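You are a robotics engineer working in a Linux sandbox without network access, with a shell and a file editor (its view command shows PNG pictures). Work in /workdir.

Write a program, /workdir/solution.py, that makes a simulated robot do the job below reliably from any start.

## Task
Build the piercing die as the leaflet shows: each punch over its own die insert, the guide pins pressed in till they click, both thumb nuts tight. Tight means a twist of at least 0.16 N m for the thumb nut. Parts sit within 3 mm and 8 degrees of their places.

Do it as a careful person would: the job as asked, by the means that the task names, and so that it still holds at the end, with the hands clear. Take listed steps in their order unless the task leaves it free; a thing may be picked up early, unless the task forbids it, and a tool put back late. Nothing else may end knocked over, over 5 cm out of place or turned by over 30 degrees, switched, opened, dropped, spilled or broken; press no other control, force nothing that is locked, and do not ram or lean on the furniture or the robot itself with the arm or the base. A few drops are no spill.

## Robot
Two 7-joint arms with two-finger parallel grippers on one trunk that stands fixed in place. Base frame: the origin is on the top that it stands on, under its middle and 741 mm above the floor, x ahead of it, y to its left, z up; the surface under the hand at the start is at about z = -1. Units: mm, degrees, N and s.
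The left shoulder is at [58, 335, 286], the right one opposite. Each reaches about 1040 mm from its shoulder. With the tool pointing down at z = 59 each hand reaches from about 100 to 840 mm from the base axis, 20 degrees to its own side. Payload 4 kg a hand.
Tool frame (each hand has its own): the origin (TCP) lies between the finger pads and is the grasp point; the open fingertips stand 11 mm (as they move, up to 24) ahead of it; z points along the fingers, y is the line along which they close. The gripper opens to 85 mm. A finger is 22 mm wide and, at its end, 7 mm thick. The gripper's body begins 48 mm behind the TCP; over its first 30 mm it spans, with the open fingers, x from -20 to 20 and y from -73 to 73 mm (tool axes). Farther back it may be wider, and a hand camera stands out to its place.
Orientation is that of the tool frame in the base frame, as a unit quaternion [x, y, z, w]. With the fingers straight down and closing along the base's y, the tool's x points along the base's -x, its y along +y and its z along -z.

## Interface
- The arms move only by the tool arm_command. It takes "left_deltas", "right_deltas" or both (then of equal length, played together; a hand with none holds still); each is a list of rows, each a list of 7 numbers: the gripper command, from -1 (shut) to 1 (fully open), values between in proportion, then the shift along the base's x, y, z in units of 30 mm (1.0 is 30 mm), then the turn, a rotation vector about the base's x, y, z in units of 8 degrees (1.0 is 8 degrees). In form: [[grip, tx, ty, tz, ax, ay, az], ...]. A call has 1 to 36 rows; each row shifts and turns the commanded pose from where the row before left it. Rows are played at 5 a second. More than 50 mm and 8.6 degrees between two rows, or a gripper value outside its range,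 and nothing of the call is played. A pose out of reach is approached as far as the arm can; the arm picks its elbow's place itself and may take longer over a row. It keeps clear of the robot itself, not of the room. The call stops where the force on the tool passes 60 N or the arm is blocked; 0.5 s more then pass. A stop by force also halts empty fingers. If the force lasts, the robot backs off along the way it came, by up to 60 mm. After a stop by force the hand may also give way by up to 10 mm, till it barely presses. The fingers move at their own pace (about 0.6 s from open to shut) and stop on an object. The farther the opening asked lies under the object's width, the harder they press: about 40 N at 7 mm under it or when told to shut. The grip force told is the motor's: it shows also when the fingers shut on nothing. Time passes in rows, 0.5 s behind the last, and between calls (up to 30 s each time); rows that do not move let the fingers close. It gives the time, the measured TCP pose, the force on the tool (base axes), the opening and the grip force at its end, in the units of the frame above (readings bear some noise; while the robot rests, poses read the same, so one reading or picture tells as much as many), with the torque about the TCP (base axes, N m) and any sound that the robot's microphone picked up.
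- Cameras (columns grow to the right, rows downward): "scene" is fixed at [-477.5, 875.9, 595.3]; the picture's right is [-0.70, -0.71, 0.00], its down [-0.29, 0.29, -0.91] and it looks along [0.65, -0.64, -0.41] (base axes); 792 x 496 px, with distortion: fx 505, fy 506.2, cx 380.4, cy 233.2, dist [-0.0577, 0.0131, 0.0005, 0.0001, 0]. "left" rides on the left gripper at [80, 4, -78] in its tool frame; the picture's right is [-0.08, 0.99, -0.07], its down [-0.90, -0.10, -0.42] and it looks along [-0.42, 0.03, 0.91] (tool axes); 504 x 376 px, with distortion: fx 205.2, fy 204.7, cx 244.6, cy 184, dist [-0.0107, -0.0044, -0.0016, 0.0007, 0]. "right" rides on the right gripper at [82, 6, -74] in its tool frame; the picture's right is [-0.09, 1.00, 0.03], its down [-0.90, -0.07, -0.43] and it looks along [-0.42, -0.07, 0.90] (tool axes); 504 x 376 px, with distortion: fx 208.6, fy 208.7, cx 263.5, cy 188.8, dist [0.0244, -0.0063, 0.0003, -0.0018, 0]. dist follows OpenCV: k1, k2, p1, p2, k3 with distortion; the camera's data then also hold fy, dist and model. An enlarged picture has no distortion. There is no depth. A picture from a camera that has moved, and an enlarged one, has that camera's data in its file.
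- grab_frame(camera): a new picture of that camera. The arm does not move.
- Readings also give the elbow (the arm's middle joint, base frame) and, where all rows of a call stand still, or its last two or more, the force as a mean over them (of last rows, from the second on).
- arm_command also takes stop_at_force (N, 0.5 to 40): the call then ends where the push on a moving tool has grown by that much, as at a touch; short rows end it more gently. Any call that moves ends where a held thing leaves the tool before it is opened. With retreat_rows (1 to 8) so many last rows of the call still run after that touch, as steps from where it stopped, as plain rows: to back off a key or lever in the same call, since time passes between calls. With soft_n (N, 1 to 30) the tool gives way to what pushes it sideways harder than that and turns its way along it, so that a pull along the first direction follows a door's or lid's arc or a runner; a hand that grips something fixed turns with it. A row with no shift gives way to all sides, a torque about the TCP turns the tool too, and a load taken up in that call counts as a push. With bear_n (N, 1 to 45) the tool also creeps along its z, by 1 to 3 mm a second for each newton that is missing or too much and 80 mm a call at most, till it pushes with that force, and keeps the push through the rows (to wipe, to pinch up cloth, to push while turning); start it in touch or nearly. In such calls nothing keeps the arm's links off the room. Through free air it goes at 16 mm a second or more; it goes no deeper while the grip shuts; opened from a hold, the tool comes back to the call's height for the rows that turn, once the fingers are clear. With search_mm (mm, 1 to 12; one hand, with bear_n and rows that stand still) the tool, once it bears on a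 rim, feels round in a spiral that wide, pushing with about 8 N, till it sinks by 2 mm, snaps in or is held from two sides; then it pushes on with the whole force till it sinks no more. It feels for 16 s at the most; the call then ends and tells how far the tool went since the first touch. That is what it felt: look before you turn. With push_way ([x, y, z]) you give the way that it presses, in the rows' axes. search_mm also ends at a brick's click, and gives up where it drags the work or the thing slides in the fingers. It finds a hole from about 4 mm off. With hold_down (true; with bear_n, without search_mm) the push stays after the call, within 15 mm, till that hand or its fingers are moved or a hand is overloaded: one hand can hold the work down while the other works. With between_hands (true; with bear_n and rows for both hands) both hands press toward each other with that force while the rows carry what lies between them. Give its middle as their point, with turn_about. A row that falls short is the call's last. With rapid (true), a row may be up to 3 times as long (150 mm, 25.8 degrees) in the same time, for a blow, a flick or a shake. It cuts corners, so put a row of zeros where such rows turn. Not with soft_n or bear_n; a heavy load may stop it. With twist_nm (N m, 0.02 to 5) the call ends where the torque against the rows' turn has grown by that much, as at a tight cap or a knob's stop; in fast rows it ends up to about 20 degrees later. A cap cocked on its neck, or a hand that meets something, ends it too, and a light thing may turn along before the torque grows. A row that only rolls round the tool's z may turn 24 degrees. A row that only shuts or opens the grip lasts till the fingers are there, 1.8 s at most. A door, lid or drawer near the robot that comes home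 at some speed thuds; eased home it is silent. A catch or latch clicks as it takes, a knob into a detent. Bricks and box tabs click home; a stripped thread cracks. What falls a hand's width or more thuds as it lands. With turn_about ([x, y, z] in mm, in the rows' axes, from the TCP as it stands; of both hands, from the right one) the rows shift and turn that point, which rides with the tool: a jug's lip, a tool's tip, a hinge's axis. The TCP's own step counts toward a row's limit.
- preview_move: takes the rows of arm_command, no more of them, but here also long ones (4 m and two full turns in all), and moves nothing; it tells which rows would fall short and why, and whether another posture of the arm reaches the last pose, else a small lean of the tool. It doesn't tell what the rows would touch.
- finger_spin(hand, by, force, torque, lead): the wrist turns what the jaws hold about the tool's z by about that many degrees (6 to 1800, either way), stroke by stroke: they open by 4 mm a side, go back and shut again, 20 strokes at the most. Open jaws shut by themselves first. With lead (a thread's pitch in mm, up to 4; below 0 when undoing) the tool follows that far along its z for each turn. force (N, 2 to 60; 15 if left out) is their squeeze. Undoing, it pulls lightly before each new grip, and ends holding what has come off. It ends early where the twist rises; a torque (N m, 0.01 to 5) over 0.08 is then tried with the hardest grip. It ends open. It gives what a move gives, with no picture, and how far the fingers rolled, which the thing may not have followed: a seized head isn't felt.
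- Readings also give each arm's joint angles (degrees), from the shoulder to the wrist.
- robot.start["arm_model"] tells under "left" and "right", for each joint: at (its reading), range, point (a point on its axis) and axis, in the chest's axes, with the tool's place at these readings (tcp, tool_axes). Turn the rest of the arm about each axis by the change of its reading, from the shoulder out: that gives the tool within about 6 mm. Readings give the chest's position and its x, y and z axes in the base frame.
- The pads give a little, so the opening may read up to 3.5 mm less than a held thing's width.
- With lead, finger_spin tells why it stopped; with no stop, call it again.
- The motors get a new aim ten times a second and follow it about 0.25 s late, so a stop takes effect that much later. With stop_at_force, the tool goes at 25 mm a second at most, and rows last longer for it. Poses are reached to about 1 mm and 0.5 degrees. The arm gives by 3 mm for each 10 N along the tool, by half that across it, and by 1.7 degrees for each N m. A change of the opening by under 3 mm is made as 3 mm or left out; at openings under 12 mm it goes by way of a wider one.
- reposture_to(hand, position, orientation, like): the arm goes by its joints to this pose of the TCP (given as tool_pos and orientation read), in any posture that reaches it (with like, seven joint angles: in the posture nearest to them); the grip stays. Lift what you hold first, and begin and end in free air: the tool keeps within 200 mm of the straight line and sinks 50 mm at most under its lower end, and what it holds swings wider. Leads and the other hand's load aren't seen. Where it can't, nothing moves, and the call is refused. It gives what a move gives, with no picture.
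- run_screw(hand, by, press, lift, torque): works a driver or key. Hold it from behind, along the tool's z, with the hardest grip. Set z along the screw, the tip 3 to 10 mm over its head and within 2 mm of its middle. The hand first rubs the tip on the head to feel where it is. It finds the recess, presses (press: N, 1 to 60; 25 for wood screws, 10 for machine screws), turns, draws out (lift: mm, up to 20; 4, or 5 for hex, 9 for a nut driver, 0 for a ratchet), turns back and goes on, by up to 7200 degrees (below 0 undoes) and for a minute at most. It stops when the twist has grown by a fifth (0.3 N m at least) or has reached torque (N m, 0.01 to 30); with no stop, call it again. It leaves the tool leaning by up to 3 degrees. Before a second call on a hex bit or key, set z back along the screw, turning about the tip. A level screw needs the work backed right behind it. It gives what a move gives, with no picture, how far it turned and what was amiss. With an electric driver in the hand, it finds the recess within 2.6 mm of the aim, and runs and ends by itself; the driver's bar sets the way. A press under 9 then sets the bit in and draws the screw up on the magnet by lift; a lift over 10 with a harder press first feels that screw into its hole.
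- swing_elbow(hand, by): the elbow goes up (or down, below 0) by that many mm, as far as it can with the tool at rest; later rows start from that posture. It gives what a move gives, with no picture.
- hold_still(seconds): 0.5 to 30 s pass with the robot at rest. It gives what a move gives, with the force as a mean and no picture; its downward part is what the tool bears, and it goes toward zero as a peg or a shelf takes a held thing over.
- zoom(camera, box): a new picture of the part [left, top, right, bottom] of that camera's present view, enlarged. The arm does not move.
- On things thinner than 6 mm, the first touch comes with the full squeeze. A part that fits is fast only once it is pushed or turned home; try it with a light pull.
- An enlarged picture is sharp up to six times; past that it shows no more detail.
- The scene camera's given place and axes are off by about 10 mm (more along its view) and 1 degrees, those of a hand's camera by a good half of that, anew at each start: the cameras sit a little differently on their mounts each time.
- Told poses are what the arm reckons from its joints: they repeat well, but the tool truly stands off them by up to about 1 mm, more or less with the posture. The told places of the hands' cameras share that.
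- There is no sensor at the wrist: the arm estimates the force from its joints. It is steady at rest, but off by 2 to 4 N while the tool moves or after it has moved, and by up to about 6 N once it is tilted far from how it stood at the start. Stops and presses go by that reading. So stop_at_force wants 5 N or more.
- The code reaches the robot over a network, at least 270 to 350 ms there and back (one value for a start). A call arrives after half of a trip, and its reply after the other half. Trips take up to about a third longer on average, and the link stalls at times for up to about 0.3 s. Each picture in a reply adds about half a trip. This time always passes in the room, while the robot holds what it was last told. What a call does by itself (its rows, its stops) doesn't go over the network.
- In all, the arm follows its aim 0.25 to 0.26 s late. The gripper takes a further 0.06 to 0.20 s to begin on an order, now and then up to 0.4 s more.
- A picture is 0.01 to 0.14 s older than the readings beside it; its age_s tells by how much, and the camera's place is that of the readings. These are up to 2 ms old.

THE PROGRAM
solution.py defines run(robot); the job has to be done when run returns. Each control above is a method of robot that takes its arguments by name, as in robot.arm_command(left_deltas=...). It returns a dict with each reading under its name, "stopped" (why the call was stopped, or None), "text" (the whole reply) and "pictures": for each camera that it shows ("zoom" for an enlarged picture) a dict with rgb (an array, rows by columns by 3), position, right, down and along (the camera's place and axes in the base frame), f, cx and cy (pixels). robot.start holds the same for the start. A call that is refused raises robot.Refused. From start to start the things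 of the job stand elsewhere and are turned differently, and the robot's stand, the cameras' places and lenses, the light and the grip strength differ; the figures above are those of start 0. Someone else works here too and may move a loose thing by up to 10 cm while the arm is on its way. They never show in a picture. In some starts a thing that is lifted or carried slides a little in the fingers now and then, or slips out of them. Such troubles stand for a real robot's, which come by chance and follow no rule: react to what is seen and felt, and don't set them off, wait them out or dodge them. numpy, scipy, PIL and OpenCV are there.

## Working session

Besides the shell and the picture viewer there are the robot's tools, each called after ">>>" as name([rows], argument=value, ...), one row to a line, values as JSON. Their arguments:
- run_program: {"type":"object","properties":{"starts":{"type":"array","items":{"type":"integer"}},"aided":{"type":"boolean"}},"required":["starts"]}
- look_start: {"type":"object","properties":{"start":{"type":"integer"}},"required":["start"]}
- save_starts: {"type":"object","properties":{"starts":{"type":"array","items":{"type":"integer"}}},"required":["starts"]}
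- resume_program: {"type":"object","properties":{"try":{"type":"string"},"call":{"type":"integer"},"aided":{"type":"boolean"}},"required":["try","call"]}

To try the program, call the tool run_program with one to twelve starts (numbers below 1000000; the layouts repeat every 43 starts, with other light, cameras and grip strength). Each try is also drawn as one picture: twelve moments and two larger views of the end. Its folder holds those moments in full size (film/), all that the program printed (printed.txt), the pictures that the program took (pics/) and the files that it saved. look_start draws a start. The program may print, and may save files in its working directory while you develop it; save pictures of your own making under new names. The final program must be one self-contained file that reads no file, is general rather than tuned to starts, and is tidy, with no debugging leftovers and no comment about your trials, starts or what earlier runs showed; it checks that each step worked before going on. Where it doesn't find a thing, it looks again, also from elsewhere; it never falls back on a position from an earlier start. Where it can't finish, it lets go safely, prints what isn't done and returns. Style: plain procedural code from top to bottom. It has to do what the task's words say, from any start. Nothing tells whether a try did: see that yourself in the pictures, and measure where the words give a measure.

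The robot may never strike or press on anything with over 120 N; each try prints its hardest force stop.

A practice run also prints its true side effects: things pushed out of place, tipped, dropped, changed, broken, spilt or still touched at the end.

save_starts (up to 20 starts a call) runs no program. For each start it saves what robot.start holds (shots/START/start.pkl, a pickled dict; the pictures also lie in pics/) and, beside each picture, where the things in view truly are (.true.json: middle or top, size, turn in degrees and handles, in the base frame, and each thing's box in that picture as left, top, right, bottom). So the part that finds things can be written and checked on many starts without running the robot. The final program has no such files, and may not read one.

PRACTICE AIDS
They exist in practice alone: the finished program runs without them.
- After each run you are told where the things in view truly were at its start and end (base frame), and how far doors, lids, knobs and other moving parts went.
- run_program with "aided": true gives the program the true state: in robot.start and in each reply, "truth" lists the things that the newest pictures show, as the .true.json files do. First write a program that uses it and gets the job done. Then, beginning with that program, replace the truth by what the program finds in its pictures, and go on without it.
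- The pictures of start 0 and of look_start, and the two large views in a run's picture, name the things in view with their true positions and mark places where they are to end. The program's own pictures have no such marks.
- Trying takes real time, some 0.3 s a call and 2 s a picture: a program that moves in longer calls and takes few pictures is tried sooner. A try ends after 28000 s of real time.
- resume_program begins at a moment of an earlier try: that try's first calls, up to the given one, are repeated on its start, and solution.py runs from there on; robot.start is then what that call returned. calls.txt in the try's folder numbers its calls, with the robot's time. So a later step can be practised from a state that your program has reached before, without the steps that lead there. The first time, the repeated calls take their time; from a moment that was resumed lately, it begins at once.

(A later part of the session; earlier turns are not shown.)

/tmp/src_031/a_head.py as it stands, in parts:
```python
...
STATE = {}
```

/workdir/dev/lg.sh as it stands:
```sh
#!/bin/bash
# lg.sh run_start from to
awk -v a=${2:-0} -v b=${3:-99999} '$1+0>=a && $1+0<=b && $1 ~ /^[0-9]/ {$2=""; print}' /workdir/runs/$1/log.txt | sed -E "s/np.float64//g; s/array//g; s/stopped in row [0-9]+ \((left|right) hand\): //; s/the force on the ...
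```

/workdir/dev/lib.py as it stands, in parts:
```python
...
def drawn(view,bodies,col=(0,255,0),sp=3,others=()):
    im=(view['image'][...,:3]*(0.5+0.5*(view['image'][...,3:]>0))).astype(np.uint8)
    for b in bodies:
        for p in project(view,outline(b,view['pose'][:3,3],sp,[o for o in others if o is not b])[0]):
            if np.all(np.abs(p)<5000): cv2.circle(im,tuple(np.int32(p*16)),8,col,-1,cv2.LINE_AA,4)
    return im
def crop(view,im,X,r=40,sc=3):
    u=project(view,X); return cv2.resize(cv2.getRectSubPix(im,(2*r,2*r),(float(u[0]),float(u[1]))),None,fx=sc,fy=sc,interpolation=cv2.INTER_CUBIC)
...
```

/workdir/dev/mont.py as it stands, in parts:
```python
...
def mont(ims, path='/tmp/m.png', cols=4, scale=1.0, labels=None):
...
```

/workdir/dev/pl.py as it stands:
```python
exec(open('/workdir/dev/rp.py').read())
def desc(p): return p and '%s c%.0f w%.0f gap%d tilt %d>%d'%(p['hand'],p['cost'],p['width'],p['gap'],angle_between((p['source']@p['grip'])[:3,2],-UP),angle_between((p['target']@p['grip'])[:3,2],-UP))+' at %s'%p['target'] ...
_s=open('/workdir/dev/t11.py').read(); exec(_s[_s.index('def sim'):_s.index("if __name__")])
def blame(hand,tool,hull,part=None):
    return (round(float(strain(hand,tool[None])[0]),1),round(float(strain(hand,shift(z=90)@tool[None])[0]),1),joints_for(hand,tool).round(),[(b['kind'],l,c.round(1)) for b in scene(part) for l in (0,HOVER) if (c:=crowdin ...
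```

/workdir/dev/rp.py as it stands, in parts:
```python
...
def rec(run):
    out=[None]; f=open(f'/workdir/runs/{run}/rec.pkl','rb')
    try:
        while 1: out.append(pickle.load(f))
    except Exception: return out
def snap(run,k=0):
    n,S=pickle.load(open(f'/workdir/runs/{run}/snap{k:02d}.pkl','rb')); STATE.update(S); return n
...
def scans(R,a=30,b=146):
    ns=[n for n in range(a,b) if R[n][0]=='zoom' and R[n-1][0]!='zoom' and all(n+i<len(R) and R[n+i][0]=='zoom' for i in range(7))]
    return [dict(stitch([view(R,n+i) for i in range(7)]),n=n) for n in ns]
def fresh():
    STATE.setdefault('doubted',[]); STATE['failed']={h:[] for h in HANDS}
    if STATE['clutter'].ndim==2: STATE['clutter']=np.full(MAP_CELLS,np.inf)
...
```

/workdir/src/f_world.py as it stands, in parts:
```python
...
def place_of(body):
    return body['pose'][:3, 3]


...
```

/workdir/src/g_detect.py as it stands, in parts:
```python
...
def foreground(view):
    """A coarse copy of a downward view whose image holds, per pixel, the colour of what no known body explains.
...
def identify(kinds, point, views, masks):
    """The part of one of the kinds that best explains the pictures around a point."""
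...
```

>>> run_program(starts=[44,45,46,47,48,49,50,51,52,53])

```text
start 44: the program ran to its end; ended at 2122 s after 848 calls; force stops 0; side effects: none; picture: runs/037_start44/film.png
truly, at the start (base frame, mm): die shoe middle [276.0, -94.0, 49.0], turned 98.0 degrees; small round piercing punch middle [151.0, 152.0, 21.0], turned -4.0 degrees; square die insert middle [260.0, 265.0, 17.0], turned 100.0 degrees; square piercing punch middle [312.0, 192.0, 33.0], turned -88.0 degrees; large round die insert middle [307.0, 296.0, 17.0], turned 66.0 degrees; large round piercing punch middle [302.0, 142.0, 21.0], turned -178.0 degrees; pillar spacer middle [189.0, 364.0, 14.0], turned -68.0 degrees; urethane spring middle [467.0, 183.0, 19.0], turned -44.0 degrees; pillar collar middle [218.0, -281.0, 1.0], turned 171.0 degrees; pillar spacer middle [254.0, 150.0, 8.0], turned 180.0 degrees; urethane spring middle [553.0, 232.0, 7.0], turned -80.0 degrees; pillar collar middle [275.0, -393.0, 13.0], turned -150.0 degrees; stripper plate middle [452.0, -443.0, 18.0], turned 82.0 degrees; punch holder plate middle [533.0, -437.0, 19.0], turned -108.0 degrees; backing plate middle [361.0, -431.0, 18.0], turned 81.0 degrees; guide pin middle [460.0, 314.0, 13.0], turned 165.0 degrees
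truly, at the end (base frame, mm): die shoe middle [276.0, -94.0, 49.0], turned 98.0 degrees; square piercing punch middle [276.0, -94.0, 61.0], turned -82.0 degrees; large round die insert middle [270.0, -55.0, 15.0], turned -9.0 degrees; large round piercing punch middle [271.0, -55.0, 61.0], turned 174.0 degrees; urethane spring middle [288.0, -172.0, 53.0], turned -172.0 degrees; pillar spacer middle [287.0, -171.0, 24.0], turned 106.0 degrees; urethane spring middle [265.0, -17.0, 53.0], turned -121.0 degrees; stripper plate middle [276.0, -95.0, 36.0], turned 98.0 degrees; punch holder plate middle [276.0, -94.0, 70.0], turned 98.0 degrees; backing plate middle [276.0, -95.0, 92.0], turned -82.0 degrees; guide pin middle [312.0, -49.0, 19.0], turned -44.0 degrees; thumb nut middle [287.0, -171.0, 104.0], turned 38.0 degrees; guide pin middle [323.0, -127.0, 19.0], turned 1.0 degrees; thumb nut middle [265.0, -17.0, 104.0], turned -17.0 degrees; orange t-shirt middle [190.0, 610.0, 35.0], its own corners (two of the hem, then the upper outer ends) [[81.0, 600.0, 2.0], [206.0, 624.0, -4.0], [103.0, 498.0, 5.0], [107.0, 671.0, -4.0]], the middle of its top edge [310.0, 601.0, 0.0], 13% lying open; shop rag middle [524.0, 729.0, 165.0], its own corners [[469.0, 791.0, 157.0], [538.0, 808.0, 158.0], [647.0, 726.0, 183.0], [494.0, 605.0, 159.0]], 53% lying open
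The die is built.

start 45: the program ran to its end; ended at 2014 s after 843 calls; force stops 0; side effects: none; picture: runs/037_start45/film.png
truly, at the start (base frame, mm): die shoe middle [356.0, 162.0, 49.0], turned -91.0 degrees; small round die insert middle [182.0, 631.0, 5.0], turned -91.0 degrees; small round piercing punch middle [188.0, 453.0, 21.0], turned 89.0 degrees; square die insert middle [443.0, 644.0, 17.0], turned -130.0 degrees; square piercing punch middle [258.0, 506.0, 33.0], turned -171.0 degrees; large round die insert middle [220.0, -96.0, 17.0], turned -115.0 degrees; large round piercing punch middle [353.0, 392.0, 4.0], turned -171.0 degrees; pillar spacer middle [499.0, 545.0, 14.0], turned 29.0 degrees; urethane spring middle [249.0, 584.0, 19.0], turned -143.0 degrees; pillar spacer middle [362.0, 525.0, 14.0], turned 130.0 degrees; urethane spring middle [237.0, 630.0, 19.0], turned -69.0 degrees; stripper plate middle [477.0, -138.0, 18.0], turned 94.0 degrees; punch holder plate middle [291.0, -128.0, 19.0], turned -113.0 degrees; backing plate middle [394.0, -145.0, 18.0], turned -85.0 degrees; guide pin middle [470.0, 425.0, 13.0], turned -161.0 degrees; guide pin middle [355.0, 606.0, 13.0], turned -78.0 degrees
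truly, at the end (base frame, mm): die shoe middle [356.0, 162.0, 49.0], turned -91.0 degrees; small round die insert middle [357.0, 201.0, 15.0], turned -102.0 degrees; small round piercing punch middle [356.0, 201.0, 61.0], turned 22.0 degrees; square die insert middle [356.0, 162.0, 15.0], turned 180.0 degrees; square piercing punch middle [356.0, 162.0, 61.0], turned 89.0 degrees; large round die insert middle [356.0, 122.0, 15.0], turned -129.0 degrees; large round piercing punch middle [355.0, 122.0, 61.0], turned -156.0 degrees; pillar spacer middle [356.0, 84.0, 24.0], turned -44.0 degrees; urethane spring middle [357.0, 240.0, 53.0], turned 146.0 degrees; pillar spacer middle [357.0, 240.0, 24.0], turned 111.0 degrees; urethane spring middle [355.0, 85.0, 53.0], turned -63.0 degrees; pillar collar middle [357.0, 240.0, 82.0], turned 95.0 degrees; stripper plate middle [356.0, 162.0, 36.0], turned -91.0 degrees; punch holder plate middle [356.0, 162.0, 70.0], turned -91.0 degrees; backing plate middle [356.0, 162.0, 92.0], turned -91.0 degrees; guide pin middle [314.0, 201.0, 19.0], turned -131.0 degrees
The die is built.

start 46: the program ran to its end; ended at 2738 s after 1104 calls; force stops 0; side effects: none; picture: runs/037_start46/film.png
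truly, at the start (base frame, mm): die shoe middle [269.0, -54.0, 48.0], turned 170.0 degrees; small round die insert middle [142.0, 293.0, 4.0], turned 174.0 degrees; square die insert middle [257.0, 327.0, 16.0], turned -106.0 degrees; square piercing punch middle [244.0, 183.0, 19.0], turned 14.0 degrees; large round die insert middle [233.0, -311.0, 16.0], turned 55.0 degrees; large round piercing punch middle [361.0, 214.0, 31.0], turned 0.0 degrees; pillar spacer middle [359.0, 349.0, 13.0], turned 128.0 degrees; urethane spring middle [189.0, 340.0, 17.0], turned -166.0 degrees; pillar collar middle [94.0, -258.0, -1.0], turned 163.0 degrees; pillar spacer middle [172.0, 179.0, 6.0], turned 112.0 degrees; urethane spring middle [443.0, 335.0, 17.0], turned -82.0 degrees; pillar collar middle [201.0, -402.0, -1.0], turned -14.0 degrees; stripper plate middle [319.0, -365.0, 17.0], turned 102.0 degrees; punch holder plate middle [471.0, -413.0, 18.0], turned 77.0 degrees; backing plate middle [414.0, -371.0, 17.0], turned 84.0 degrees; guide pin middle [295.0, 389.0, 12.0], turned -147.0 degrees
truly, at the end (base frame, mm): die shoe middle [269.0, -54.0, 48.0], turned 170.0 degrees; square die insert middle [269.0, -54.0, 14.0], turned 170.0 degrees; large round piercing punch middle [230.0, -47.0, 59.0], turned 2.0 degrees; pillar spacer middle [192.0, -40.0, 23.0], turned 96.0 degrees; urethane spring middle [345.0, -68.0, 51.0], turned -136.0 degrees; urethane spring middle [192.0, -41.0, 51.0], turned -138.0 degrees; stripper plate middle [268.0, -54.0, 35.0], turned 170.0 degrees; punch holder plate middle [269.0, -54.0, 69.0], turned 170.0 degrees; backing plate middle [268.0, -54.0, 90.0], turned 170.0 degrees; guide pin middle [315.0, -20.0, 18.0],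 turned 32.0 degrees; thumb nut middle [345.0, -68.0, 102.0], turned 23.0 degrees; guide pin middle [238.0, -6.0, 18.0], turned 16.0 degrees; thumb nut middle [192.0, -40.0, 102.0], turned -142.0 degrees; orange t-shirt middle [174.0, 636.0, 34.0], its own corners (two of the hem, then the upper outer ends) [[64.0, 629.0, 0.0], [190.0, 649.0, -6.0], [83.0, 526.0, 4.0], [92.0, 699.0, -6.0]], the middle of its top edge [293.0, 623.0, -2.0], 13% lying open; shop rag middle [512.0, 744.0, 164.0], its own corners [[458.0, 808.0, 155.0], [528.0, 822.0, 156.0], [634.0, 737.0, 182.0], [477.0, 621.0, 157.0]], 53% lying open; die plates board middle [384.0, -385.0, 3.0], turned -99.0 degrees
The die is built.

start 47: the program ran to its end; ended at 1919 s after 817 calls; force stops 0; side effects: none; picture: runs/037_start47/film.png
truly, at the start (base frame, mm): die shoe middle [377.0, 149.0, 55.0], turned 101.0 degrees; small round piercing punch middle [206.0, 515.0, 26.0], turned 130.0 degrees; square die insert middle [289.0, 360.0, 11.0], turned 34.0 degrees; square piercing punch middle [310.0, 411.0, 38.0], turned 156.0 degrees; large round die insert middle [386.0, 490.0, 23.0], turned 42.0 degrees; large round piercing punch middle [355.0, 418.0, 38.0], turned -143.0 degrees; pillar spacer middle [451.0, 627.0, 20.0], turned 50.0 degrees; urethane spring middle [335.0, 524.0, 24.0], turned 94.0 degrees; pillar collar middle [112.0, -50.0, 6.0], turned -176.0 degrees; urethane spring middle [426.0, 554.0, 24.0], turned -136.0 degrees; pillar collar middle [124.0, -210.0, 6.0], turned 125.0 degrees; stripper plate middle [270.0, -135.0, 24.0], turned -107.0 degrees; punch holder plate middle [360.0, -183.0, 25.0], turned 81.0 degrees; backing plate middle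 [437.0, -184.0, 24.0], turned 78.0 degrees; guide pin middle [560.0, 510.0, 19.0], turned -131.0 degrees; thumb nut middle [198.0, -140.0, 19.0], turned -66.0 degrees
truly, at the end (base frame, mm): die shoe middle [377.0, 149.0, 55.0], turned 101.0 degrees; square die insert middle [377.0, 149.0, 21.0], turned 11.0 degrees; square piercing punch middle [377.0, 149.0, 66.0], turned 101.0 degrees; large round die insert middle [370.0, 188.0, 21.0], turned -68.0 degrees; large round piercing punch middle [370.0, 189.0, 66.0], turned 123.0 degrees; pillar spacer middle [363.0, 226.0, 30.0], turned 47.0 degrees; urethane spring middle [391.0, 73.0, 58.0], turned 91.0 degrees; urethane spring middle [362.0, 226.0, 58.0], turned -140.0 degrees; stripper plate middle [377.0, 149.0, 42.0], turned 101.0 degrees; punch holder plate middle [377.0, 149.0, 76.0], turned 101.0 degrees; backing plate middle [377.0, 150.0, 97.0], turned 101.0 degrees; guide pin middle [411.0, 195.0, 25.0], turned 121.0 degrees; thumb nut middle [363.0, 226.0, 109.0], turned -3.0 degrees; guide pin middle [426.0, 119.0, 25.0], turned 73.0 degrees; thumb nut middle [391.0, 73.0, 109.0], turned 99.0 degrees; orange t-shirt middle [291.0, 849.0, 41.0], its own corners (two of the hem, then the upper outer ends) [[182.0, 857.0, 7.0], [309.0, 860.0, 1.0], [188.0, 752.0, 11.0], [219.0, 922.0, 1.0]], the middle of its top edge [408.0, 821.0, 5.0], 13% lying open
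The die is built.

start 48: the program ran to its end; ended at 1903 s after 843 calls; force stops 0; side effects: none; picture: runs/037_start48/film.png
truly, at the start (base frame, mm): die shoe middle [355.0, 228.0, 49.0], turned -62.0 degrees; small round die insert middle [246.0, 634.0, 5.0], turned 97.0 degrees; small round piercing punch middle [323.0, 591.0, 32.0], turned -126.0 degrees; square die insert middle [530.0, 560.0, 17.0], turned 157.0 degrees; square piercing punch middle [389.0, 393.0, 20.0], turned 48.0 degrees; large round die insert middle [216.0, -136.0, 17.0], turned 48.0 degrees; large round piercing punch middle [375.0, 429.0, 32.0], turned -66.0 degrees; pillar spacer middle [207.0, 536.0, 2.0], turned 45.0 degrees; urethane spring middle [283.0, 434.0, 18.0], turned 14.0 degrees; pillar collar middle [231.0, -43.0, 12.0], turned 67.0 degrees; pillar spacer middle [398.0, 501.0, 14.0], turned 142.0 degrees; urethane spring middle [471.0, 411.0, 18.0], turned -130.0 degrees; pillar collar middle [39.0, -185.0, 0.0], turned -32.0 degrees; stripper plate middle [466.0, -184.0, 18.0], turned -108.0 degrees; punch holder plate middle [311.0, -139.0, 19.0], turned -106.0 degrees; backing plate middle [388.0, -182.0, 18.0], turned 68.0 degrees
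truly, at the end (base frame, mm): die shoe middle [354.0, 228.0, 49.0], turned -62.0 degrees; small round die insert middle [336.0, 262.0, 15.0], turned 108.0 degrees; small round piercing punch middle [335.0, 262.0, 60.0], turned -132.0 degrees; square die insert middle [355.0, 228.0, 15.0], turned 118.0 degrees; square piercing punch middle [354.0, 228.0, 60.0], turned 28.0 degrees; large round piercing punch middle [373.0, 193.0, 60.0], turned -144.0 degrees; pillar spacer middle [391.0, 159.0, 24.0], turned -19.0 degrees; urethane spring middle [318.0, 296.0, 52.0], turned -61.0 degrees; pillar spacer middle [317.0, 297.0, 24.0], turned 48.0 degrees; urethane spring middle [391.0, 159.0, 52.0], turned 174.0 degrees; stripper plate middle [354.0, 227.0, 36.0], turned -62.0 degrees; punch holder plate middle [354.0, 228.0, 70.0], turned -62.0 degrees; backing plate middle [354.0, 228.0, 91.0], turned 118.0 degrees; guide pin middle [299.0, 242.0, 19.0], turned -18.0 degrees; thumb nut middle [391.0, 159.0, 103.0], turned -27.0 degrees; guide pin middle [336.0, 174.0, 19.0], turned -126.0 degrees
The die is built.

start 49: the program ran to its end; ended at 2292 s after 1082 calls; force stops 0; side effects: none; picture: runs/037_start49/film.png
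truly, at the start (base frame, mm): die shoe middle [277.0, 50.0, 45.0], turned 177.0 degrees; small round die insert middle [295.0, 597.0, 13.0], turned -99.0 degrees; small round piercing punch middle [243.0, 377.0, 17.0], turned 24.0 degrees; square die insert middle [521.0, 481.0, 13.0], turned 55.0 degrees; square piercing punch middle [386.0, 483.0, 29.0], turned 24.0 degrees; large round die insert middle [333.0, 370.0, 1.0], turned -51.0 degrees; large round piercing punch middle [386.0, 362.0, 17.0], turned 106.0 degrees; pillar spacer middle [242.0, 431.0, 10.0], turned 48.0 degrees; urethane spring middle [450.0, 607.0, 15.0], turned 11.0 degrees; pillar collar middle [231.0, -120.0, 9.0], turned -113.0 degrees; pillar spacer middle [198.0, 615.0, -2.0], turned -166.0 degrees; urethane spring middle [328.0, 547.0, 15.0], turned -101.0 degrees; pillar collar middle [90.0, -114.0, -3.0], turned -106.0 degrees; stripper plate middle [290.0, -195.0, 14.0], turned 75.0 degrees; punch holder plate middle [467.0, -218.0, 15.0], turned 98.0 degrees; backing plate middle [401.0, -215.0, 14.0], turned 88.0 degrees
truly, at the end (base frame, mm): die shoe middle [277.0, 50.0, 45.0], turned 177.0 degrees; small round die insert middle [316.0, 48.0, 11.0], turned 169.0 degrees; small round piercing punch middle [316.0, 48.0, 57.0], turned 52.0 degrees; square die insert middle [277.0, 50.0, 11.0], turned -3.0 degrees; square piercing punch middle [277.0, 50.0, 57.0], turned -3.0 degrees; large round die insert middle [237.0, 52.0, 11.0], turned -90.0 degrees; large round piercing punch middle [237.0, 52.0, 57.0], turned 101.0 degrees; pillar spacer middle [355.0, 46.0, 20.0], turned -58.0 degrees; urethane spring middle [200.0, 55.0, 49.0], turned 26.0 degrees; urethane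 spring middle [355.0, 46.0, 49.0], turned -100.0 degrees; stripper plate middle [277.0, 51.0, 32.0], turned 177.0 degrees; punch holder plate middle [277.0, 50.0, 66.0], turned 177.0 degrees; backing plate middle [277.0, 50.0, 88.0], turned 177.0 degrees; guide pin middle [240.0, 94.0, 15.0], turned 53.0 degrees; thumb nut middle [355.0, 46.0, 100.0], turned -112.0 degrees; guide pin middle [318.0, 90.0, 15.0], turned 15.0 degrees
The die is built.

start 50: the program ran to its end; ended at 2498 s after 1051 calls; force stops 0; side effects: none; picture: runs/037_start50/film.png
truly, at the start (base frame, mm): die shoe middle [271.0, 142.0, 51.0], turned -153.0 degrees; small round die insert middle [108.0, 420.0, 7.0], turned 36.0 degrees; small round piercing punch middle [149.0, 656.0, 34.0], turned 23.0 degrees; square die insert middle [244.0, 558.0, 19.0], turned 101.0 degrees; square piercing punch middle [256.0, 480.0, 34.0], turned 169.0 degrees; large round die insert middle [303.0, 417.0, 7.0], turned 59.0 degrees; large round piercing punch middle [290.0, 568.0, 34.0], turned -102.0 degrees; pillar spacer middle [153.0, 607.0, 16.0], turned 162.0 degrees; urethane spring middle [188.0, 672.0, 20.0], turned 108.0 degrees; pillar collar middle [244.0, -36.0, 14.0], turned 29.0 degrees; pillar spacer middle [102.0, 561.0, 4.0], turned -3.0 degrees; urethane spring middle [427.0, 707.0, 20.0], turned -66.0 degrees; pillar collar middle [90.0, -7.0, 2.0], turned 41.0 degrees; stripper plate middle [392.0, -106.0, 20.0], turned -93.0 degrees; punch holder plate middle [491.0, -77.0, 21.0], turned 98.0 degrees; backing plate middle [330.0, -126.0, 20.0], turned -89.0 degrees
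truly, at the end (base frame, mm): die shoe middle [271.0, 142.0, 51.0], turned -153.0 degrees; small round die insert middle [306.0, 160.0, 17.0], turned -127.0 degrees; small round piercing punch middle [306.0, 160.0, 62.0], turned 48.0 degrees; square die insert middle [271.0, 143.0, 17.0], turned -63.0 degrees; square piercing punch middle [272.0, 142.0, 62.0], turned 117.0 degrees; large round die insert middle [236.0, 124.0, 17.0], turned 40.0 degrees; large round piercing punch middle [236.0, 124.0, 62.0], turned -29.0 degrees; pillar spacer middle [202.0, 107.0, 26.0], turned 167.0 degrees; urethane spring middle [341.0, 178.0, 54.0], turned 108.0 degrees; pillar spacer middle [341.0, 178.0, 26.0], turned -54.0 degrees; urethane spring middle [202.0, 107.0, 54.0], turned -43.0 degrees; stripper plate middle [271.0, 143.0, 38.0], turned -153.0 degrees; punch holder plate middle [271.0, 143.0, 72.0], turned -153.0 degrees; backing plate middle [271.0, 143.0, 93.0], turned 27.0 degrees; guide pin middle [287.0, 198.0, 21.0], turned -130.0 degrees; thumb nut middle [202.0, 107.0, 105.0], turned -112.0 degrees
The die is built.

start 51: the program ran to its end; ended at 2063 s after 845 calls; force stops 0; side effects: none; picture: runs/037_start51/film.png
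truly, at the start (base frame, mm): die shoe middle [271.0, 42.0, 49.0], turned -131.0 degrees; small round die insert middle [206.0, 496.0, 5.0], turned 134.0 degrees; small round piercing punch middle [261.0, 454.0, 32.0], turned 166.0 degrees; square die insert middle [345.0, 422.0, 17.0], turned -82.0 degrees; square piercing punch middle [339.0, 372.0, 32.0], turned 45.0 degrees; large round die insert middle [347.0, 259.0, 5.0], turned 31.0 degrees; large round piercing punch middle [382.0, 386.0, 32.0], turned -4.0 degrees; pillar spacer middle [196.0, 266.0, 2.0], turned 67.0 degrees; urethane spring middle [262.0, 406.0, 18.0], turned 49.0 degrees; pillar collar middle [182.0, -225.0, 12.0], turned -97.0 degrees; pillar spacer middle [539.0, 288.0, 14.0], turned 110.0 degrees; urethane spring middle [490.0, 423.0, 18.0], turned 146.0 degrees; stripper plate middle [339.0, -348.0, 18.0], turned -108.0 degrees; punch holder plate middle [280.0, -297.0, 19.0], turned -98.0 degrees; backing plate middle [408.0, -355.0, 18.0], turned -101.0 degrees; guide pin middle [564.0, 367.0, 13.0], turned 165.0 degrees
truly, at the end (base frame, mm): die shoe middle [271.0, 43.0, 49.0], turned -131.0 degrees; small round die insert middle [297.0, 72.0, 15.0], turned 78.0 degrees; small round piercing punch middle [297.0, 72.0, 60.0], turned 99.0 degrees; square die insert middle [271.0, 42.0, 15.0], turned -131.0 degrees; square piercing punch middle [271.0, 43.0, 60.0], turned 49.0 degrees; large round die insert middle [245.0, 13.0, 15.0], turned 154.0 degrees; large round piercing punch middle [245.0, 12.0, 60.0], turned -107.0 degrees; pillar spacer middle [322.0, 101.0, 24.0], turned 72.0 degrees; urethane spring middle [322.0, 101.0, 52.0], turned 40.0 degrees; pillar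 spacer middle [220.0, -17.0, 24.0], turned 129.0 degrees; urethane spring middle [220.0, -16.0, 52.0], turned 41.0 degrees; stripper plate middle [271.0, 43.0, 36.0], turned -131.0 degrees; punch holder plate middle [271.0, 42.0, 70.0], turned -131.0 degrees; backing plate middle [271.0, 43.0, 91.0], turned -131.0 degrees; guide pin middle [265.0, 100.0, 19.0], turned -42.0 degrees; thumb nut middle [322.0, 102.0, 103.0], turned -81.0 degrees
The die is built.

start 52: the program ran to its end; ended at 2485 s after 1021 calls; force stops 0; side effects: none; picture: runs/037_start52/film.png
truly, at the start (base frame, mm): die shoe middle [377.0, 58.0, 46.0], turned 0.0 degrees; small round die insert middle [326.0, 364.0, 14.0], turned 43.0 degrees; small round piercing punch middle [251.0, 380.0, 29.0], turned -166.0 degrees; square die insert middle [303.0, 433.0, 14.0], turned 140.0 degrees; square piercing punch middle [383.0, 308.0, 29.0], turned 136.0 degrees; large round die insert middle [405.0, 183.0, 2.0], turned 71.0 degrees; large round piercing punch middle [317.0, 192.0, 17.0], turned 140.0 degrees; pillar spacer middle [228.0, 446.0, -1.0], turned -117.0 degrees; urethane spring middle [451.0, 293.0, 15.0], turned 1.0 degrees; pillar spacer middle [176.0, 270.0, -1.0], turned 7.0 degrees; urethane spring middle [356.0, 421.0, 15.0], turned -128.0 degrees; pillar collar middle [211.0, -218.0, -3.0], turned 71.0 degrees; stripper plate middle [428.0, -364.0, 15.0], turned -97.0 degrees; punch holder plate middle [335.0, -361.0, 16.0], turned 82.0 degrees; backing plate middle [260.0, -391.0, 15.0], turned -91.0 degrees; guide pin middle [434.0, 424.0, 10.0], turned -106.0 degrees
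truly, at the end (base frame, mm): die shoe middle [377.0, 58.0, 46.0], turned 0.0 degrees; small round die insert middle [339.0, 58.0, 12.0], turned 5.0 degrees; square die insert middle [378.0, 58.0, 12.0], turned 90.0 degrees; square piercing punch middle [377.0, 58.0, 57.0], turned -179.0 degrees; large round die insert middle [418.0, 58.0, 12.0], turned 160.0 degrees; large round piercing punch middle [418.0, 59.0, 57.0], turned -120.0 degrees; pillar spacer middle [456.0, 59.0, 21.0], turned -71.0 degrees; urethane spring middle [300.0, 58.0, 49.0], turned 3.0 degrees; pillar collar middle [456.0, 58.0, 78.0], turned 160.0 degrees; urethane spring middle [455.0, 58.0, 49.0], turned -127.0 degrees; stripper plate middle [377.0, 58.0, 33.0], turned 0.0 degrees; punch holder plate middle [377.0, 58.0, 67.0], turned 0.0 degrees; backing plate middle [378.0, 58.0, 88.0], turned -180.0 degrees; guide pin middle [417.0, 16.0, 16.0], turned -102.0 degrees; thumb nut middle [455.0, 59.0, 100.0], turned 18.0 degrees; guide pin middle [339.0, 16.0, 16.0], turned -157.0 degrees
The die is built.

start 53: the program ran to its end; ended at 1683 s after 1013 calls; force stops 0; side effects: none; picture: runs/037_start53/film.png
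truly, at the start (base frame, mm): die shoe middle [281.0, 204.0, 54.0], turned -41.0 degrees; small round die insert middle [104.0, 489.0, 10.0], turned 8.0 degrees; small round piercing punch middle [70.0, 543.0, 25.0], turned -107.0 degrees; square die insert middle [315.0, 508.0, 22.0], turned 65.0 degrees; square piercing punch middle [242.0, 552.0, 37.0], turned 76.0 degrees; large round die insert middle [192.0, -153.0, 22.0], turned -39.0 degrees; large round piercing punch middle [236.0, 412.0, 25.0], turned 145.0 degrees; pillar spacer middle [212.0, -257.0, 19.0], turned 151.0 degrees; urethane spring middle [292.0, 596.0, 23.0], turned -98.0 degrees; pillar collar middle [391.0, 559.0, 17.0], turned 126.0 degrees; pillar spacer middle [165.0, 518.0, 19.0], turned 98.0 degrees; urethane spring middle [145.0, 433.0, 23.0], turned 135.0 degrees; pillar collar middle [87.0, -226.0, 5.0], turned -89.0 degrees; stripper plate middle [449.0, -112.0, 23.0], turned -96.0 degrees; punch holder plate middle [294.0, -144.0, 24.0], turned 100.0 degrees; backing plate middle [362.0, -148.0, 23.0], turned -76.0 degrees
truly, at the end (base frame, mm): die shoe middle [281.0, 205.0, 54.0], turned -41.0 degrees; small round piercing punch middle [70.0, 543.0, 25.0], turned -107.0 degrees; square die insert middle [281.0, 205.0, 20.0], turned 49.0 degrees; square piercing punch middle [242.0, 552.0, 37.0], turned 76.0 degrees; large round piercing punch middle [236.0, 412.0, 25.0], turned 145.0 degrees; urethane spring middle [340.0, 153.0, 57.0], turned -168.0 degrees; pillar collar middle [391.0, 559.0, 17.0], turned 126.0 degrees; pillar spacer middle [222.0, 256.0, 29.0], turned 18.0 degrees; urethane spring middle [222.0, 256.0, 57.0], turned 61.0 degrees; pillar collar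 middle [87.0, -226.0, 5.0], turned -89.0 degrees; stripper plate middle [281.0, 204.0, 41.0], turned -41.0 degrees; punch holder plate middle [314.0, -38.0, 20.0], turned 51.0 degrees; backing plate middle [220.0, 41.0, 10.0], turned -113.0 degrees; guide pin middle [282.0, 147.0, 24.0], turned -66.0 degrees; thumb nut middle [163.0, -63.0, 9.0], turned -147.0 degrees; guide pin middle [224.0, 199.0, 24.0], turned -26.0 degrees
                     ~~~~~~~~~^^^^^^^^^^^^^^^^^^^^^^^^^^^^^^^^^^^^^^^^^^^^^^^
  File "solution.py", line 1166, in plan_move
    total = cost + target(number, hand)[0] + source(number, hand)[0]
                                             ~~~~~~^^^^^^^^^^^^^^
TypeError: 'list' object is not callable
```

```bash
cd /workdir; python dev/an.py '037*'; tail -30 runs/037_start53/printed.txt | grep "line "
```

```text
037_start44 seek@145 | large insert: no_recheck@256 retry@256 seek@256 | guide pin: set_aside@306 set_aside@372 | thumb nut: set_aside@744 set_aside@795 | END cpu 183 MB 213 built 19
037_start45 seek@146 | guide pin: set_aside@380 | large punch: set_aside@652 | END cpu 169 MB 210 built 19
037_start46 seek@145 | small insert: refused@157 | guide pin: set_aside@316 | thumb nut: set_aside@726 thud@773 unseen@775 no_screw_on@779 retry@781 seek@781 set_aside@929 shove@929 seek@938 set_aside@964 set_aside@969 shove@969 seek@969 set_aside@995 set_aside@1000 shove@1000 seek@1000 set_aside@1026 set_aside@1047 | END cpu 658 MB 215 built 19
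037_start47 seek@146 | guide pin: set_aside@269 set_aside@333 retry@369 seek@369 | END cpu 127 MB 211 built 19
037_start48 seek@145 | small insert: SLIP@156 retry@158 seek@158 | guide pin: set_aside@403 | END cpu 101 MB 206 built 19
037_start49 seek@145 | guide pin: set_aside@297 SLIP@321 no_travel@321 seek@323 SLIP@479 retry@481 seek@481 set_aside@505 | small punch: SLIP@778 no_travel@778 no_line_up@778 retry@780 seek@780 set_aside@828 | thumb nut: set_aside@1024 | END cpu 189 MB 212 built 19
037_start50 seek@145 | square insert: SLIP@215 no_travel@215 no_line_up@215 retry@217 seek@217 set_aside@241 set_aside@241 set_aside@262 | guide pin: set_aside@379 set_aside@443 | collar: SLIP@806 no_travel@806 no_line_up@806 retry@808 seek@808 set_aside@833 no_shoe@870 no_shoe@881 | thumb nut: SLIP@948 no_travel@948 no_line_up@948 retry@950 seek@950 set_aside@975 SLIP@988 no_travel@988 seek@990 | END cpu 221 MB 210 built 19
037_start51 seek@145 | guide pin: set_aside@268 set_aside@335 | spring: no_recheck@514 retry@514 seek@514 | thumb nut: set_aside@740 set_aside@792 | END cpu 178 MB 212 built 19
037_start52 seek@145 | square insert: SLIP@218 no_travel@218 no_line_up@218 retry@220 seek@220 | guide pin: SLIP@326 no_travel@326 no_line_up@326 retry@328 seek@328 unseen@379 retry@379 seek@379 | backing plate: retry@814 retry@838 retry@862 retry@886 no_shoe@899 | thumb nut: set_aside@911 set_aside@968 | END cpu 178 MB 209 built 19
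037_start53 seek@145 | guide pin: set_aside@274 refused@314 set_aside@346 refused@381 | holder plate: SLIP@560 no_travel@560 no_line_up@560 retry@562 seek@562 set_aside@989 set_aside@989 set_aside@1011 TypeError: 'list' object is not callable | END cpu 187 MB 271 built 10
  File "solution.py", line 1166, in plan_move
```

```bash
cd /workdir; W=230 dev/lg.sh 037_start53 550 99999 | grep -v "locate_shoe\|shoe v\|< set_aside\|> shove\|< shove\|check_grip\|bear_n" | head -60; grep -A12 " 989 .*< seek" runs/037_start53/log.txt | cut -c1-120 | head -5
```

```text
550 . arm {saf12} [294.5 -140.5 79.4] F [-0.4 -2.5 0.2] w 45.6
552 recheck (v552) -> True <holder plate [294.4 -143.8 25.0 t0.3 h99.9] m0.86/820>
554 . arm {saf8} [294.1 -140.9 40.0] F [-0.7 -2.5 -0.7] w 49.5
555 recheck (v552 v555) -> True <holder plate [294.5 -143.9 24.7 t0.3 h99.9] m0.88/1613>
558 < pick_up -> <plan right c3.9 w38 gap12 grip[-0.0 0.0 16.5 t168.0 h-0.0] target[280.8 204.4 74.4 h-41.3]>
560 . rep {} [318.8 -38.3 122.4] F [0.2 0.8 0.2] w 0.0 stopped (right hand): the held thing left the tool
560 travel right [283.3 202.2 154.8 t168.1 h-41.3] -> False
560 < line_up -> False
560 > put_down right ([294.4 -143.8 25.0 t0.3 h99.9])
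562 < put_down -> None
562 < fit_part -> False
562 > seek
589 find_parts (v566 v575 v583) (holder plate) (136.9 -261.0) (496.9 179.0) 0.5 -> ([304.9 -72. 24.5]) missing ['holder plate']
613 find_parts (v591 v599 v607) (holder plate) (114.5 -363.9) (474.5 76.1) 0.5 -> ([303.5 -54.9 16.5]) missing ['holder plate']
711 find_parts (v616 v624 v632 v640) (holder plate) (20 -515.9) (680 864.1) -> ([287. -86.9 28.5] [332. -26.9 28.5]) missing ['holder plate']
735 find_parts (v713 v721 v729) (holder plate) (107.0 -306.9) (467.0 133.1) 0.5 -> ([287. -87.9 28.5] [329. -21.9 16.5]) missing ['holder plate']
761 find_parts (v738 v747 v755) (holder plate) (152.0 -246.9) (512.0 193.1) 0.5 -> ([302. -57.9 16.5]) missing ['holder plate']
837 . arm {saf12} [129.3 448.1 305.0] F [2.4 -0.9 -1.1] w 34.8
989 find_parts (v764 v772 v780 v788) (holder plate) (-122.4 -515.7) (680 864.3) -> () missing []
989 < seek -> None cpu84
989 > set_aside <holder plate [318.0 -40.9 25.1 t20.5 h55.2] m0.60/4046> fn
989 access_to_spot <holder plate [318.0 -40.9 25.1 t20.5 h55.2] m0.60/4046> fn inf -> None cpu3
989 > set_aside <backing plate [362.8 -147.5 20.6 h104.0] m0.83/3307>
989 access_to_spot <backing plate [362.8 -147.5 20.6 h104.0] m0.83/3307> None inf -> fn cpu2
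991 . arm {saf12} [362.8 -147.9 82.7] F [-0.6 -1.3 -0.4] w 8.1
993 recheck (v993) -> True <backing plate [362.1 -147.9 22.0 t0.5 h103.9] m0.84/615>
995 . arm {saf8} [362.2 -147.7 41.8] F [-0.3 -0.6 -1.5] w 50.4
996 recheck (v993 v996) -> True <backing plate [362.1 -147.9 22.3 t0.5 h103.9] m0.82/1152>
999 < pick_up -> <plan right c4.9 w38 gap12 grip[0.0 -0.0 20.5 t180.0 h-0.0] target[220.0 40.0 2.5 h67.5]>
999 > put_down right ([220.0 40.0 2.5 h67.5] [362.1 -147.9 22.0 t0.5 h103.9])
1002 . arm {saf12} [220.1 39.6 64.1] F [-0.2 -1.2 -5.6] w 38.1
1004 . arm {saf12} [219.2 40.2 56.2] F [0.1 -1.1 -5.3] w 38.1
1006 . arm {saf6} [220.1 39.6 33.4] F [-0.3 -1.2 -5.1] w 38.1 TOUCH
1007 . arm {saf6} [220.1 40.5 31.0] F [0.0 -0.9 -5.2] w 38.1 TOUCH
1008 . arm {saf6} [220.1 40.6 29.4] F [-0.2 -1.2 0.7] w 38.1 TOUCH
1009 . arm {saf6} [220.0 40.5 29.4] F [-0.1 -1.2 -1.8] w 38.1 TOUCH
1011 < put_down -> None
1011 > set_aside <holder plate [318.0 -40.9 25.1 t20.5 h55.2] m0.60/4046> fn
1013 Traceback (most recent call last):
1013 END cpu 187 MB 271 built 10
 989 1606.8  < seek -> None  cpu84
 989 1606.8  > set_aside <holder plate [318.0 -40.9 25.1 t20.5 h55.2] m0.60/4046> fn
 989 1606.8   access_to_spot <holder plate [318.0 -40.9 25.1 t20.5 h55.2] m0.60/4046> fn inf -> None  cpu3
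 989 1606.8  < set_aside -> False  cpu3
 989 1606.8  > set_aside <backing plate [362.8 -147.5 20.6 t0.0 h104.0] m0.83/3307>
```

View /workdir/runs/037_start53/film.png

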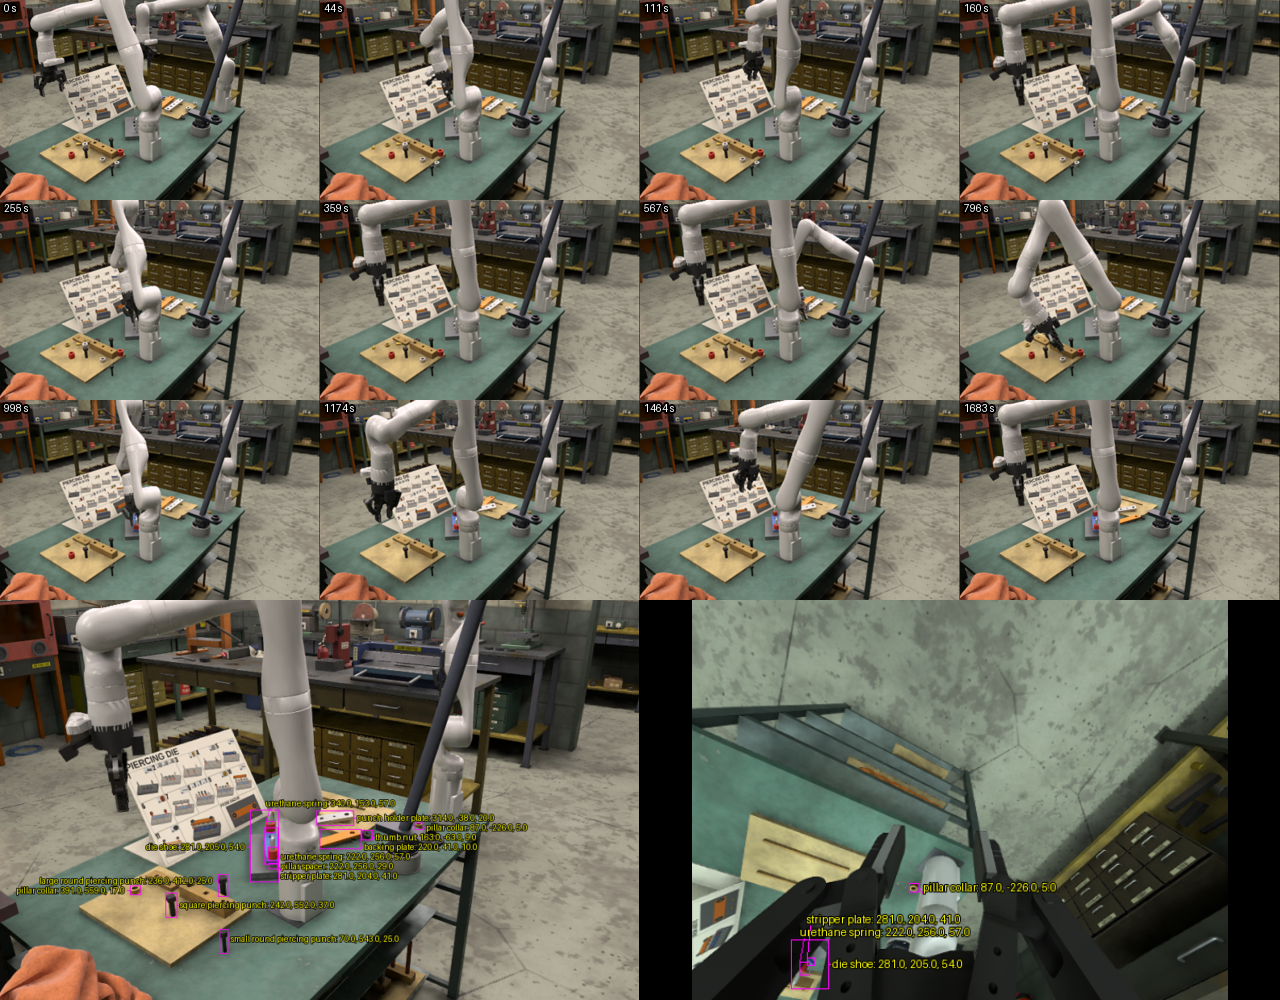

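```bash
cd /workdir; cat dev/lib.py | head -40; cat src/d_vision.py | sed -n '/^def fit/,$p'
```

```text
import glob,pickle,time,sys,os
for _f in sorted(glob.glob('/workdir/src/*.py')): exec(compile(open(_f).read(),_f,'exec'))
sys.path.insert(0,"/workdir/dev"); from mont import mont
np.set_printoptions(precision=2,suppress=True,linewidth=170)
cv2.setNumThreads(1)
S5=[0, 1, 2, 3, 7, 9, 11, 12, 14, 15, 18, 19]
CAL=pickle.load(open('/workdir/dev/cal3.pkl','rb'))
C5=pickle.load(open('/workdir/dev/c5.pkl','rb'))
def st_tool(s,h):
    T=shift(*s[h+'_tool_pos']); T[:3,:3]=Rotation.from_quat(s[h+'_orientation']).as_matrix(); return T
def load5(s,cal=True):
    L=pickle.load(open(f'/workdir/runs/005_start{s}/log.pkl','rb')); STATE['cameras']={}
    for h in HANDS:
        e=[e for e in L if e['tag']==h+' grip 8'][0]
        told=np.linalg.inv(st_tool(e['state'],h))@camera_pose(e['pic']); c=CAL[s,h][0][6:]*cal
        STATE['cameras'][h]=dict(told=told,mount=told@shift(*c[:3])@turn(*-c[3:6]),scale=1+c[6]/100)
    if cal: STATE['cameras']={h:dict(C5[s,h]) for h in HANDS}
    STATE['table']=CAL[s,'left'][1][2]-22
    return L
def ev(e): return make_view(e['hand'],e['pic'],e['state'][e['hand']+'_gripper_width'])
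def survey5(s):
    L=load5(s)
    return [stitch([ev(e) for e in L if e['tag']==f'{h} survey {k}']) for h in HANDS for k in range(6)]
def drawn(view,bodies,col=(0,255,0),sp=3,others=()):
    im=(view['image'][...,:3]*(0.5+0.5*(view['image'][...,3:]>0))).astype(np.uint8)
    for b in bodies:
        for p in project(view,outline(b,view['pose'][:3,3],sp,[o for o in others if o is not b])[0]):
            if np.all(np.abs(p)<5000): cv2.circle(im,tuple(np.int32(p*16)),8,col,-1,cv2.LINE_AA,4)
    return im
def crop(view,im,X,r=40,sc=3):
    u=project(view,X); return cv2.resize(cv2.getRectSubPix(im,(2*r,2*r),(float(u[0]),float(u[1]))),None,fx=sc,fy=sc,interpolation=cv2.INTER_CUBIC)
def yaw_of(T): return np.degrees(np.arctan2(T[1,0],T[0,0]))
def fit(body, views, reaches, others=(), slack=(30, 30, 30, 60, 60, 60)):
    """The body settled on the edges in the views; one with flutes is tried in several turns, where they show."""
    flutes = SHAPES[body['kind']]['flutes']
    if not flutes or all(is_distant(body, place_of(view)) for view in views):
        return settle(body, views, reaches, others, slack)
    best, twist = max(((settle(dict(body, pose=body['pose'] @ twist), views, reaches, others, slack), twist)
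                       for twist in turn(z=360 / flutes * fractions(6, 1))), key=lambda tried: tried[0]['match'])
    return dict(best, pose=best['pose'] @ twist.T)


def edge_maps(view, centre, half, pitch):
    """How well each of eight edge directions is borne out, as seen on the level plane through centre."""
    ticks = np.arange(-half, half + 1) * pitch
    xs, ys = np.meshgrid(ticks, ticks, indexing='ij')
    pixels = sample(view, centre + np.stack([xs, ys, 0 * xs], -1))
    shades = cv2.GaussianBlur(brightness(pixels), (0, 0), 0.6)
    dy, dx = cv2.Sobel(shades, -1, 1, 0), cv2.Sobel(shades, -1, 0, 1)
    valid = cv2.erode(pixels[..., 3], np.ones((5, 5), np.uint8)) == 255
    cos2, sin2 = (dx * dx - dy * dy).sum(2) * valid, (2 * dx * dy).sum(2) * valid
    power = np.hypot(cos2, sin2) + 1e-9
    sure = power / (power + 0.15 ** 2) * np.sqrt(power / cv2.dilate(power, np.ones((3, 3), np.uint8)))
    maps = []
    for angle in np.radians(np.arange(0, 360, 45)):
        agree = np.maximum(0, (cos2 * np.cos(angle) + sin2 * np.sin(angle)) / power) ** 3 * sure
        maps.append((cv2.blur(cv2.dilate(agree, np.ones((3, 3), np.uint8)), (3, 3)) - 0.35) * valid)
    return np.array(maps, np.float32)


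def search(guesses, views, reach, step, lifts=(0,), others=(), touching=None):
    """Slides each guess, at each lift, over a level grid that spans reach (x, y) to either side.

    Gives the best places first. With touching, only places count at which the body comes close to that point.
    """
    centre = np.mean([guess['pose'][:3, 3] for guess in guesses], 0)
    pitch = step / 2
    half = int((max(reach) + 1.6 * max(SHAPES[guess['kind']]['extent'] for guess in guesses)) / pitch) + 12
    xs, ys = (np.arange(-(r // step), r // step + 1) * step for r in reach)
    scores = np.zeros((len(guesses), len(lifts), len(xs), len(ys)), np.float32)
    for view in views:
        eye, maps = view['pose'][:3, 3], edge_maps(view, centre, half, pitch).ravel()
        for guess, score in zip(guesses, scores):
            points, ways = outline(guess, eye, 2.5 * step, others)
            rays = points - eye
            across = np.cross(rays, ways)
            layer = np.round(np.arctan2(across[:, 1], across[:, 0]) * 8 / np.pi).astype(np.int32) % 8
            for k, lift in enumerate(lifts):
                grow = (eye[2] - centre[2]) / np.maximum(-rays[:, 2:] - lift, 1)
                i, j = (np.clip(np.round((eye[n] - centre[n] + (rays[:, n:n + 1] + ticks) * grow) / pitch) + half,
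                                0, 2 * half).astype(np.int32) for n, ticks in enumerate((xs, ys)))
                row = (layer[:, None] * (2 * half + 1) + i) * (2 * half + 1)
                score[k] += maps.take(row[:, :, None] + j[:, None]).sum(0)
    found = []
    for (guess, lift), score in zip(product(guesses, lifts), scores.reshape(-1, len(xs) * len(ys))):
        offsets = np.stack(np.meshgrid(xs, ys, lift, indexing='ij'), -1).reshape(-1, 3)
        if touching is not None:
            score -= np.maximum(distance_to(guess, touching - offsets) - 10, 0) * 10
        found.append(dict(guess, pose=shift(*offsets[score.argmax()]) @ guess['pose'], score=score.max()))
    return sorted(found, key=lambda body: -body['score'])
```

```bash
cd /workdir; cat > /tmp/t5.py <<'EOF'
exec(open('/workdir/dev/pl.py').read())
R=rec('037_start53'); snap('037_start53',10); fresh(); STATE['robot']=None
V=scans(R,562,614); STATE['loose']=[p for p in STATE['loose'] if p['kind']!='holder plate']
b=identify(['holder plate'],np.array([304.9,-72,24.5]),V[:3],[foreground(v) for v in V[:3]])
print(b['merit'],b['match'],place_of(b),b['pose'][:3,:3])
mont([crop(v,drawn(v,[b] if k else []),np.array([314,-38,20.]),130,2) for k,v in enumerate(V[:2])],cols=2)
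EOF
python /tmp/t5.py
```

```text
0.3128496606415356 0.36284966064153557 [316.92 -41.07  17.4 ] [[ 0.57 -0.82  0.03]
 [ 0.82  0.57  0.09]
 [-0.09 -0.03  1.  ]]
```

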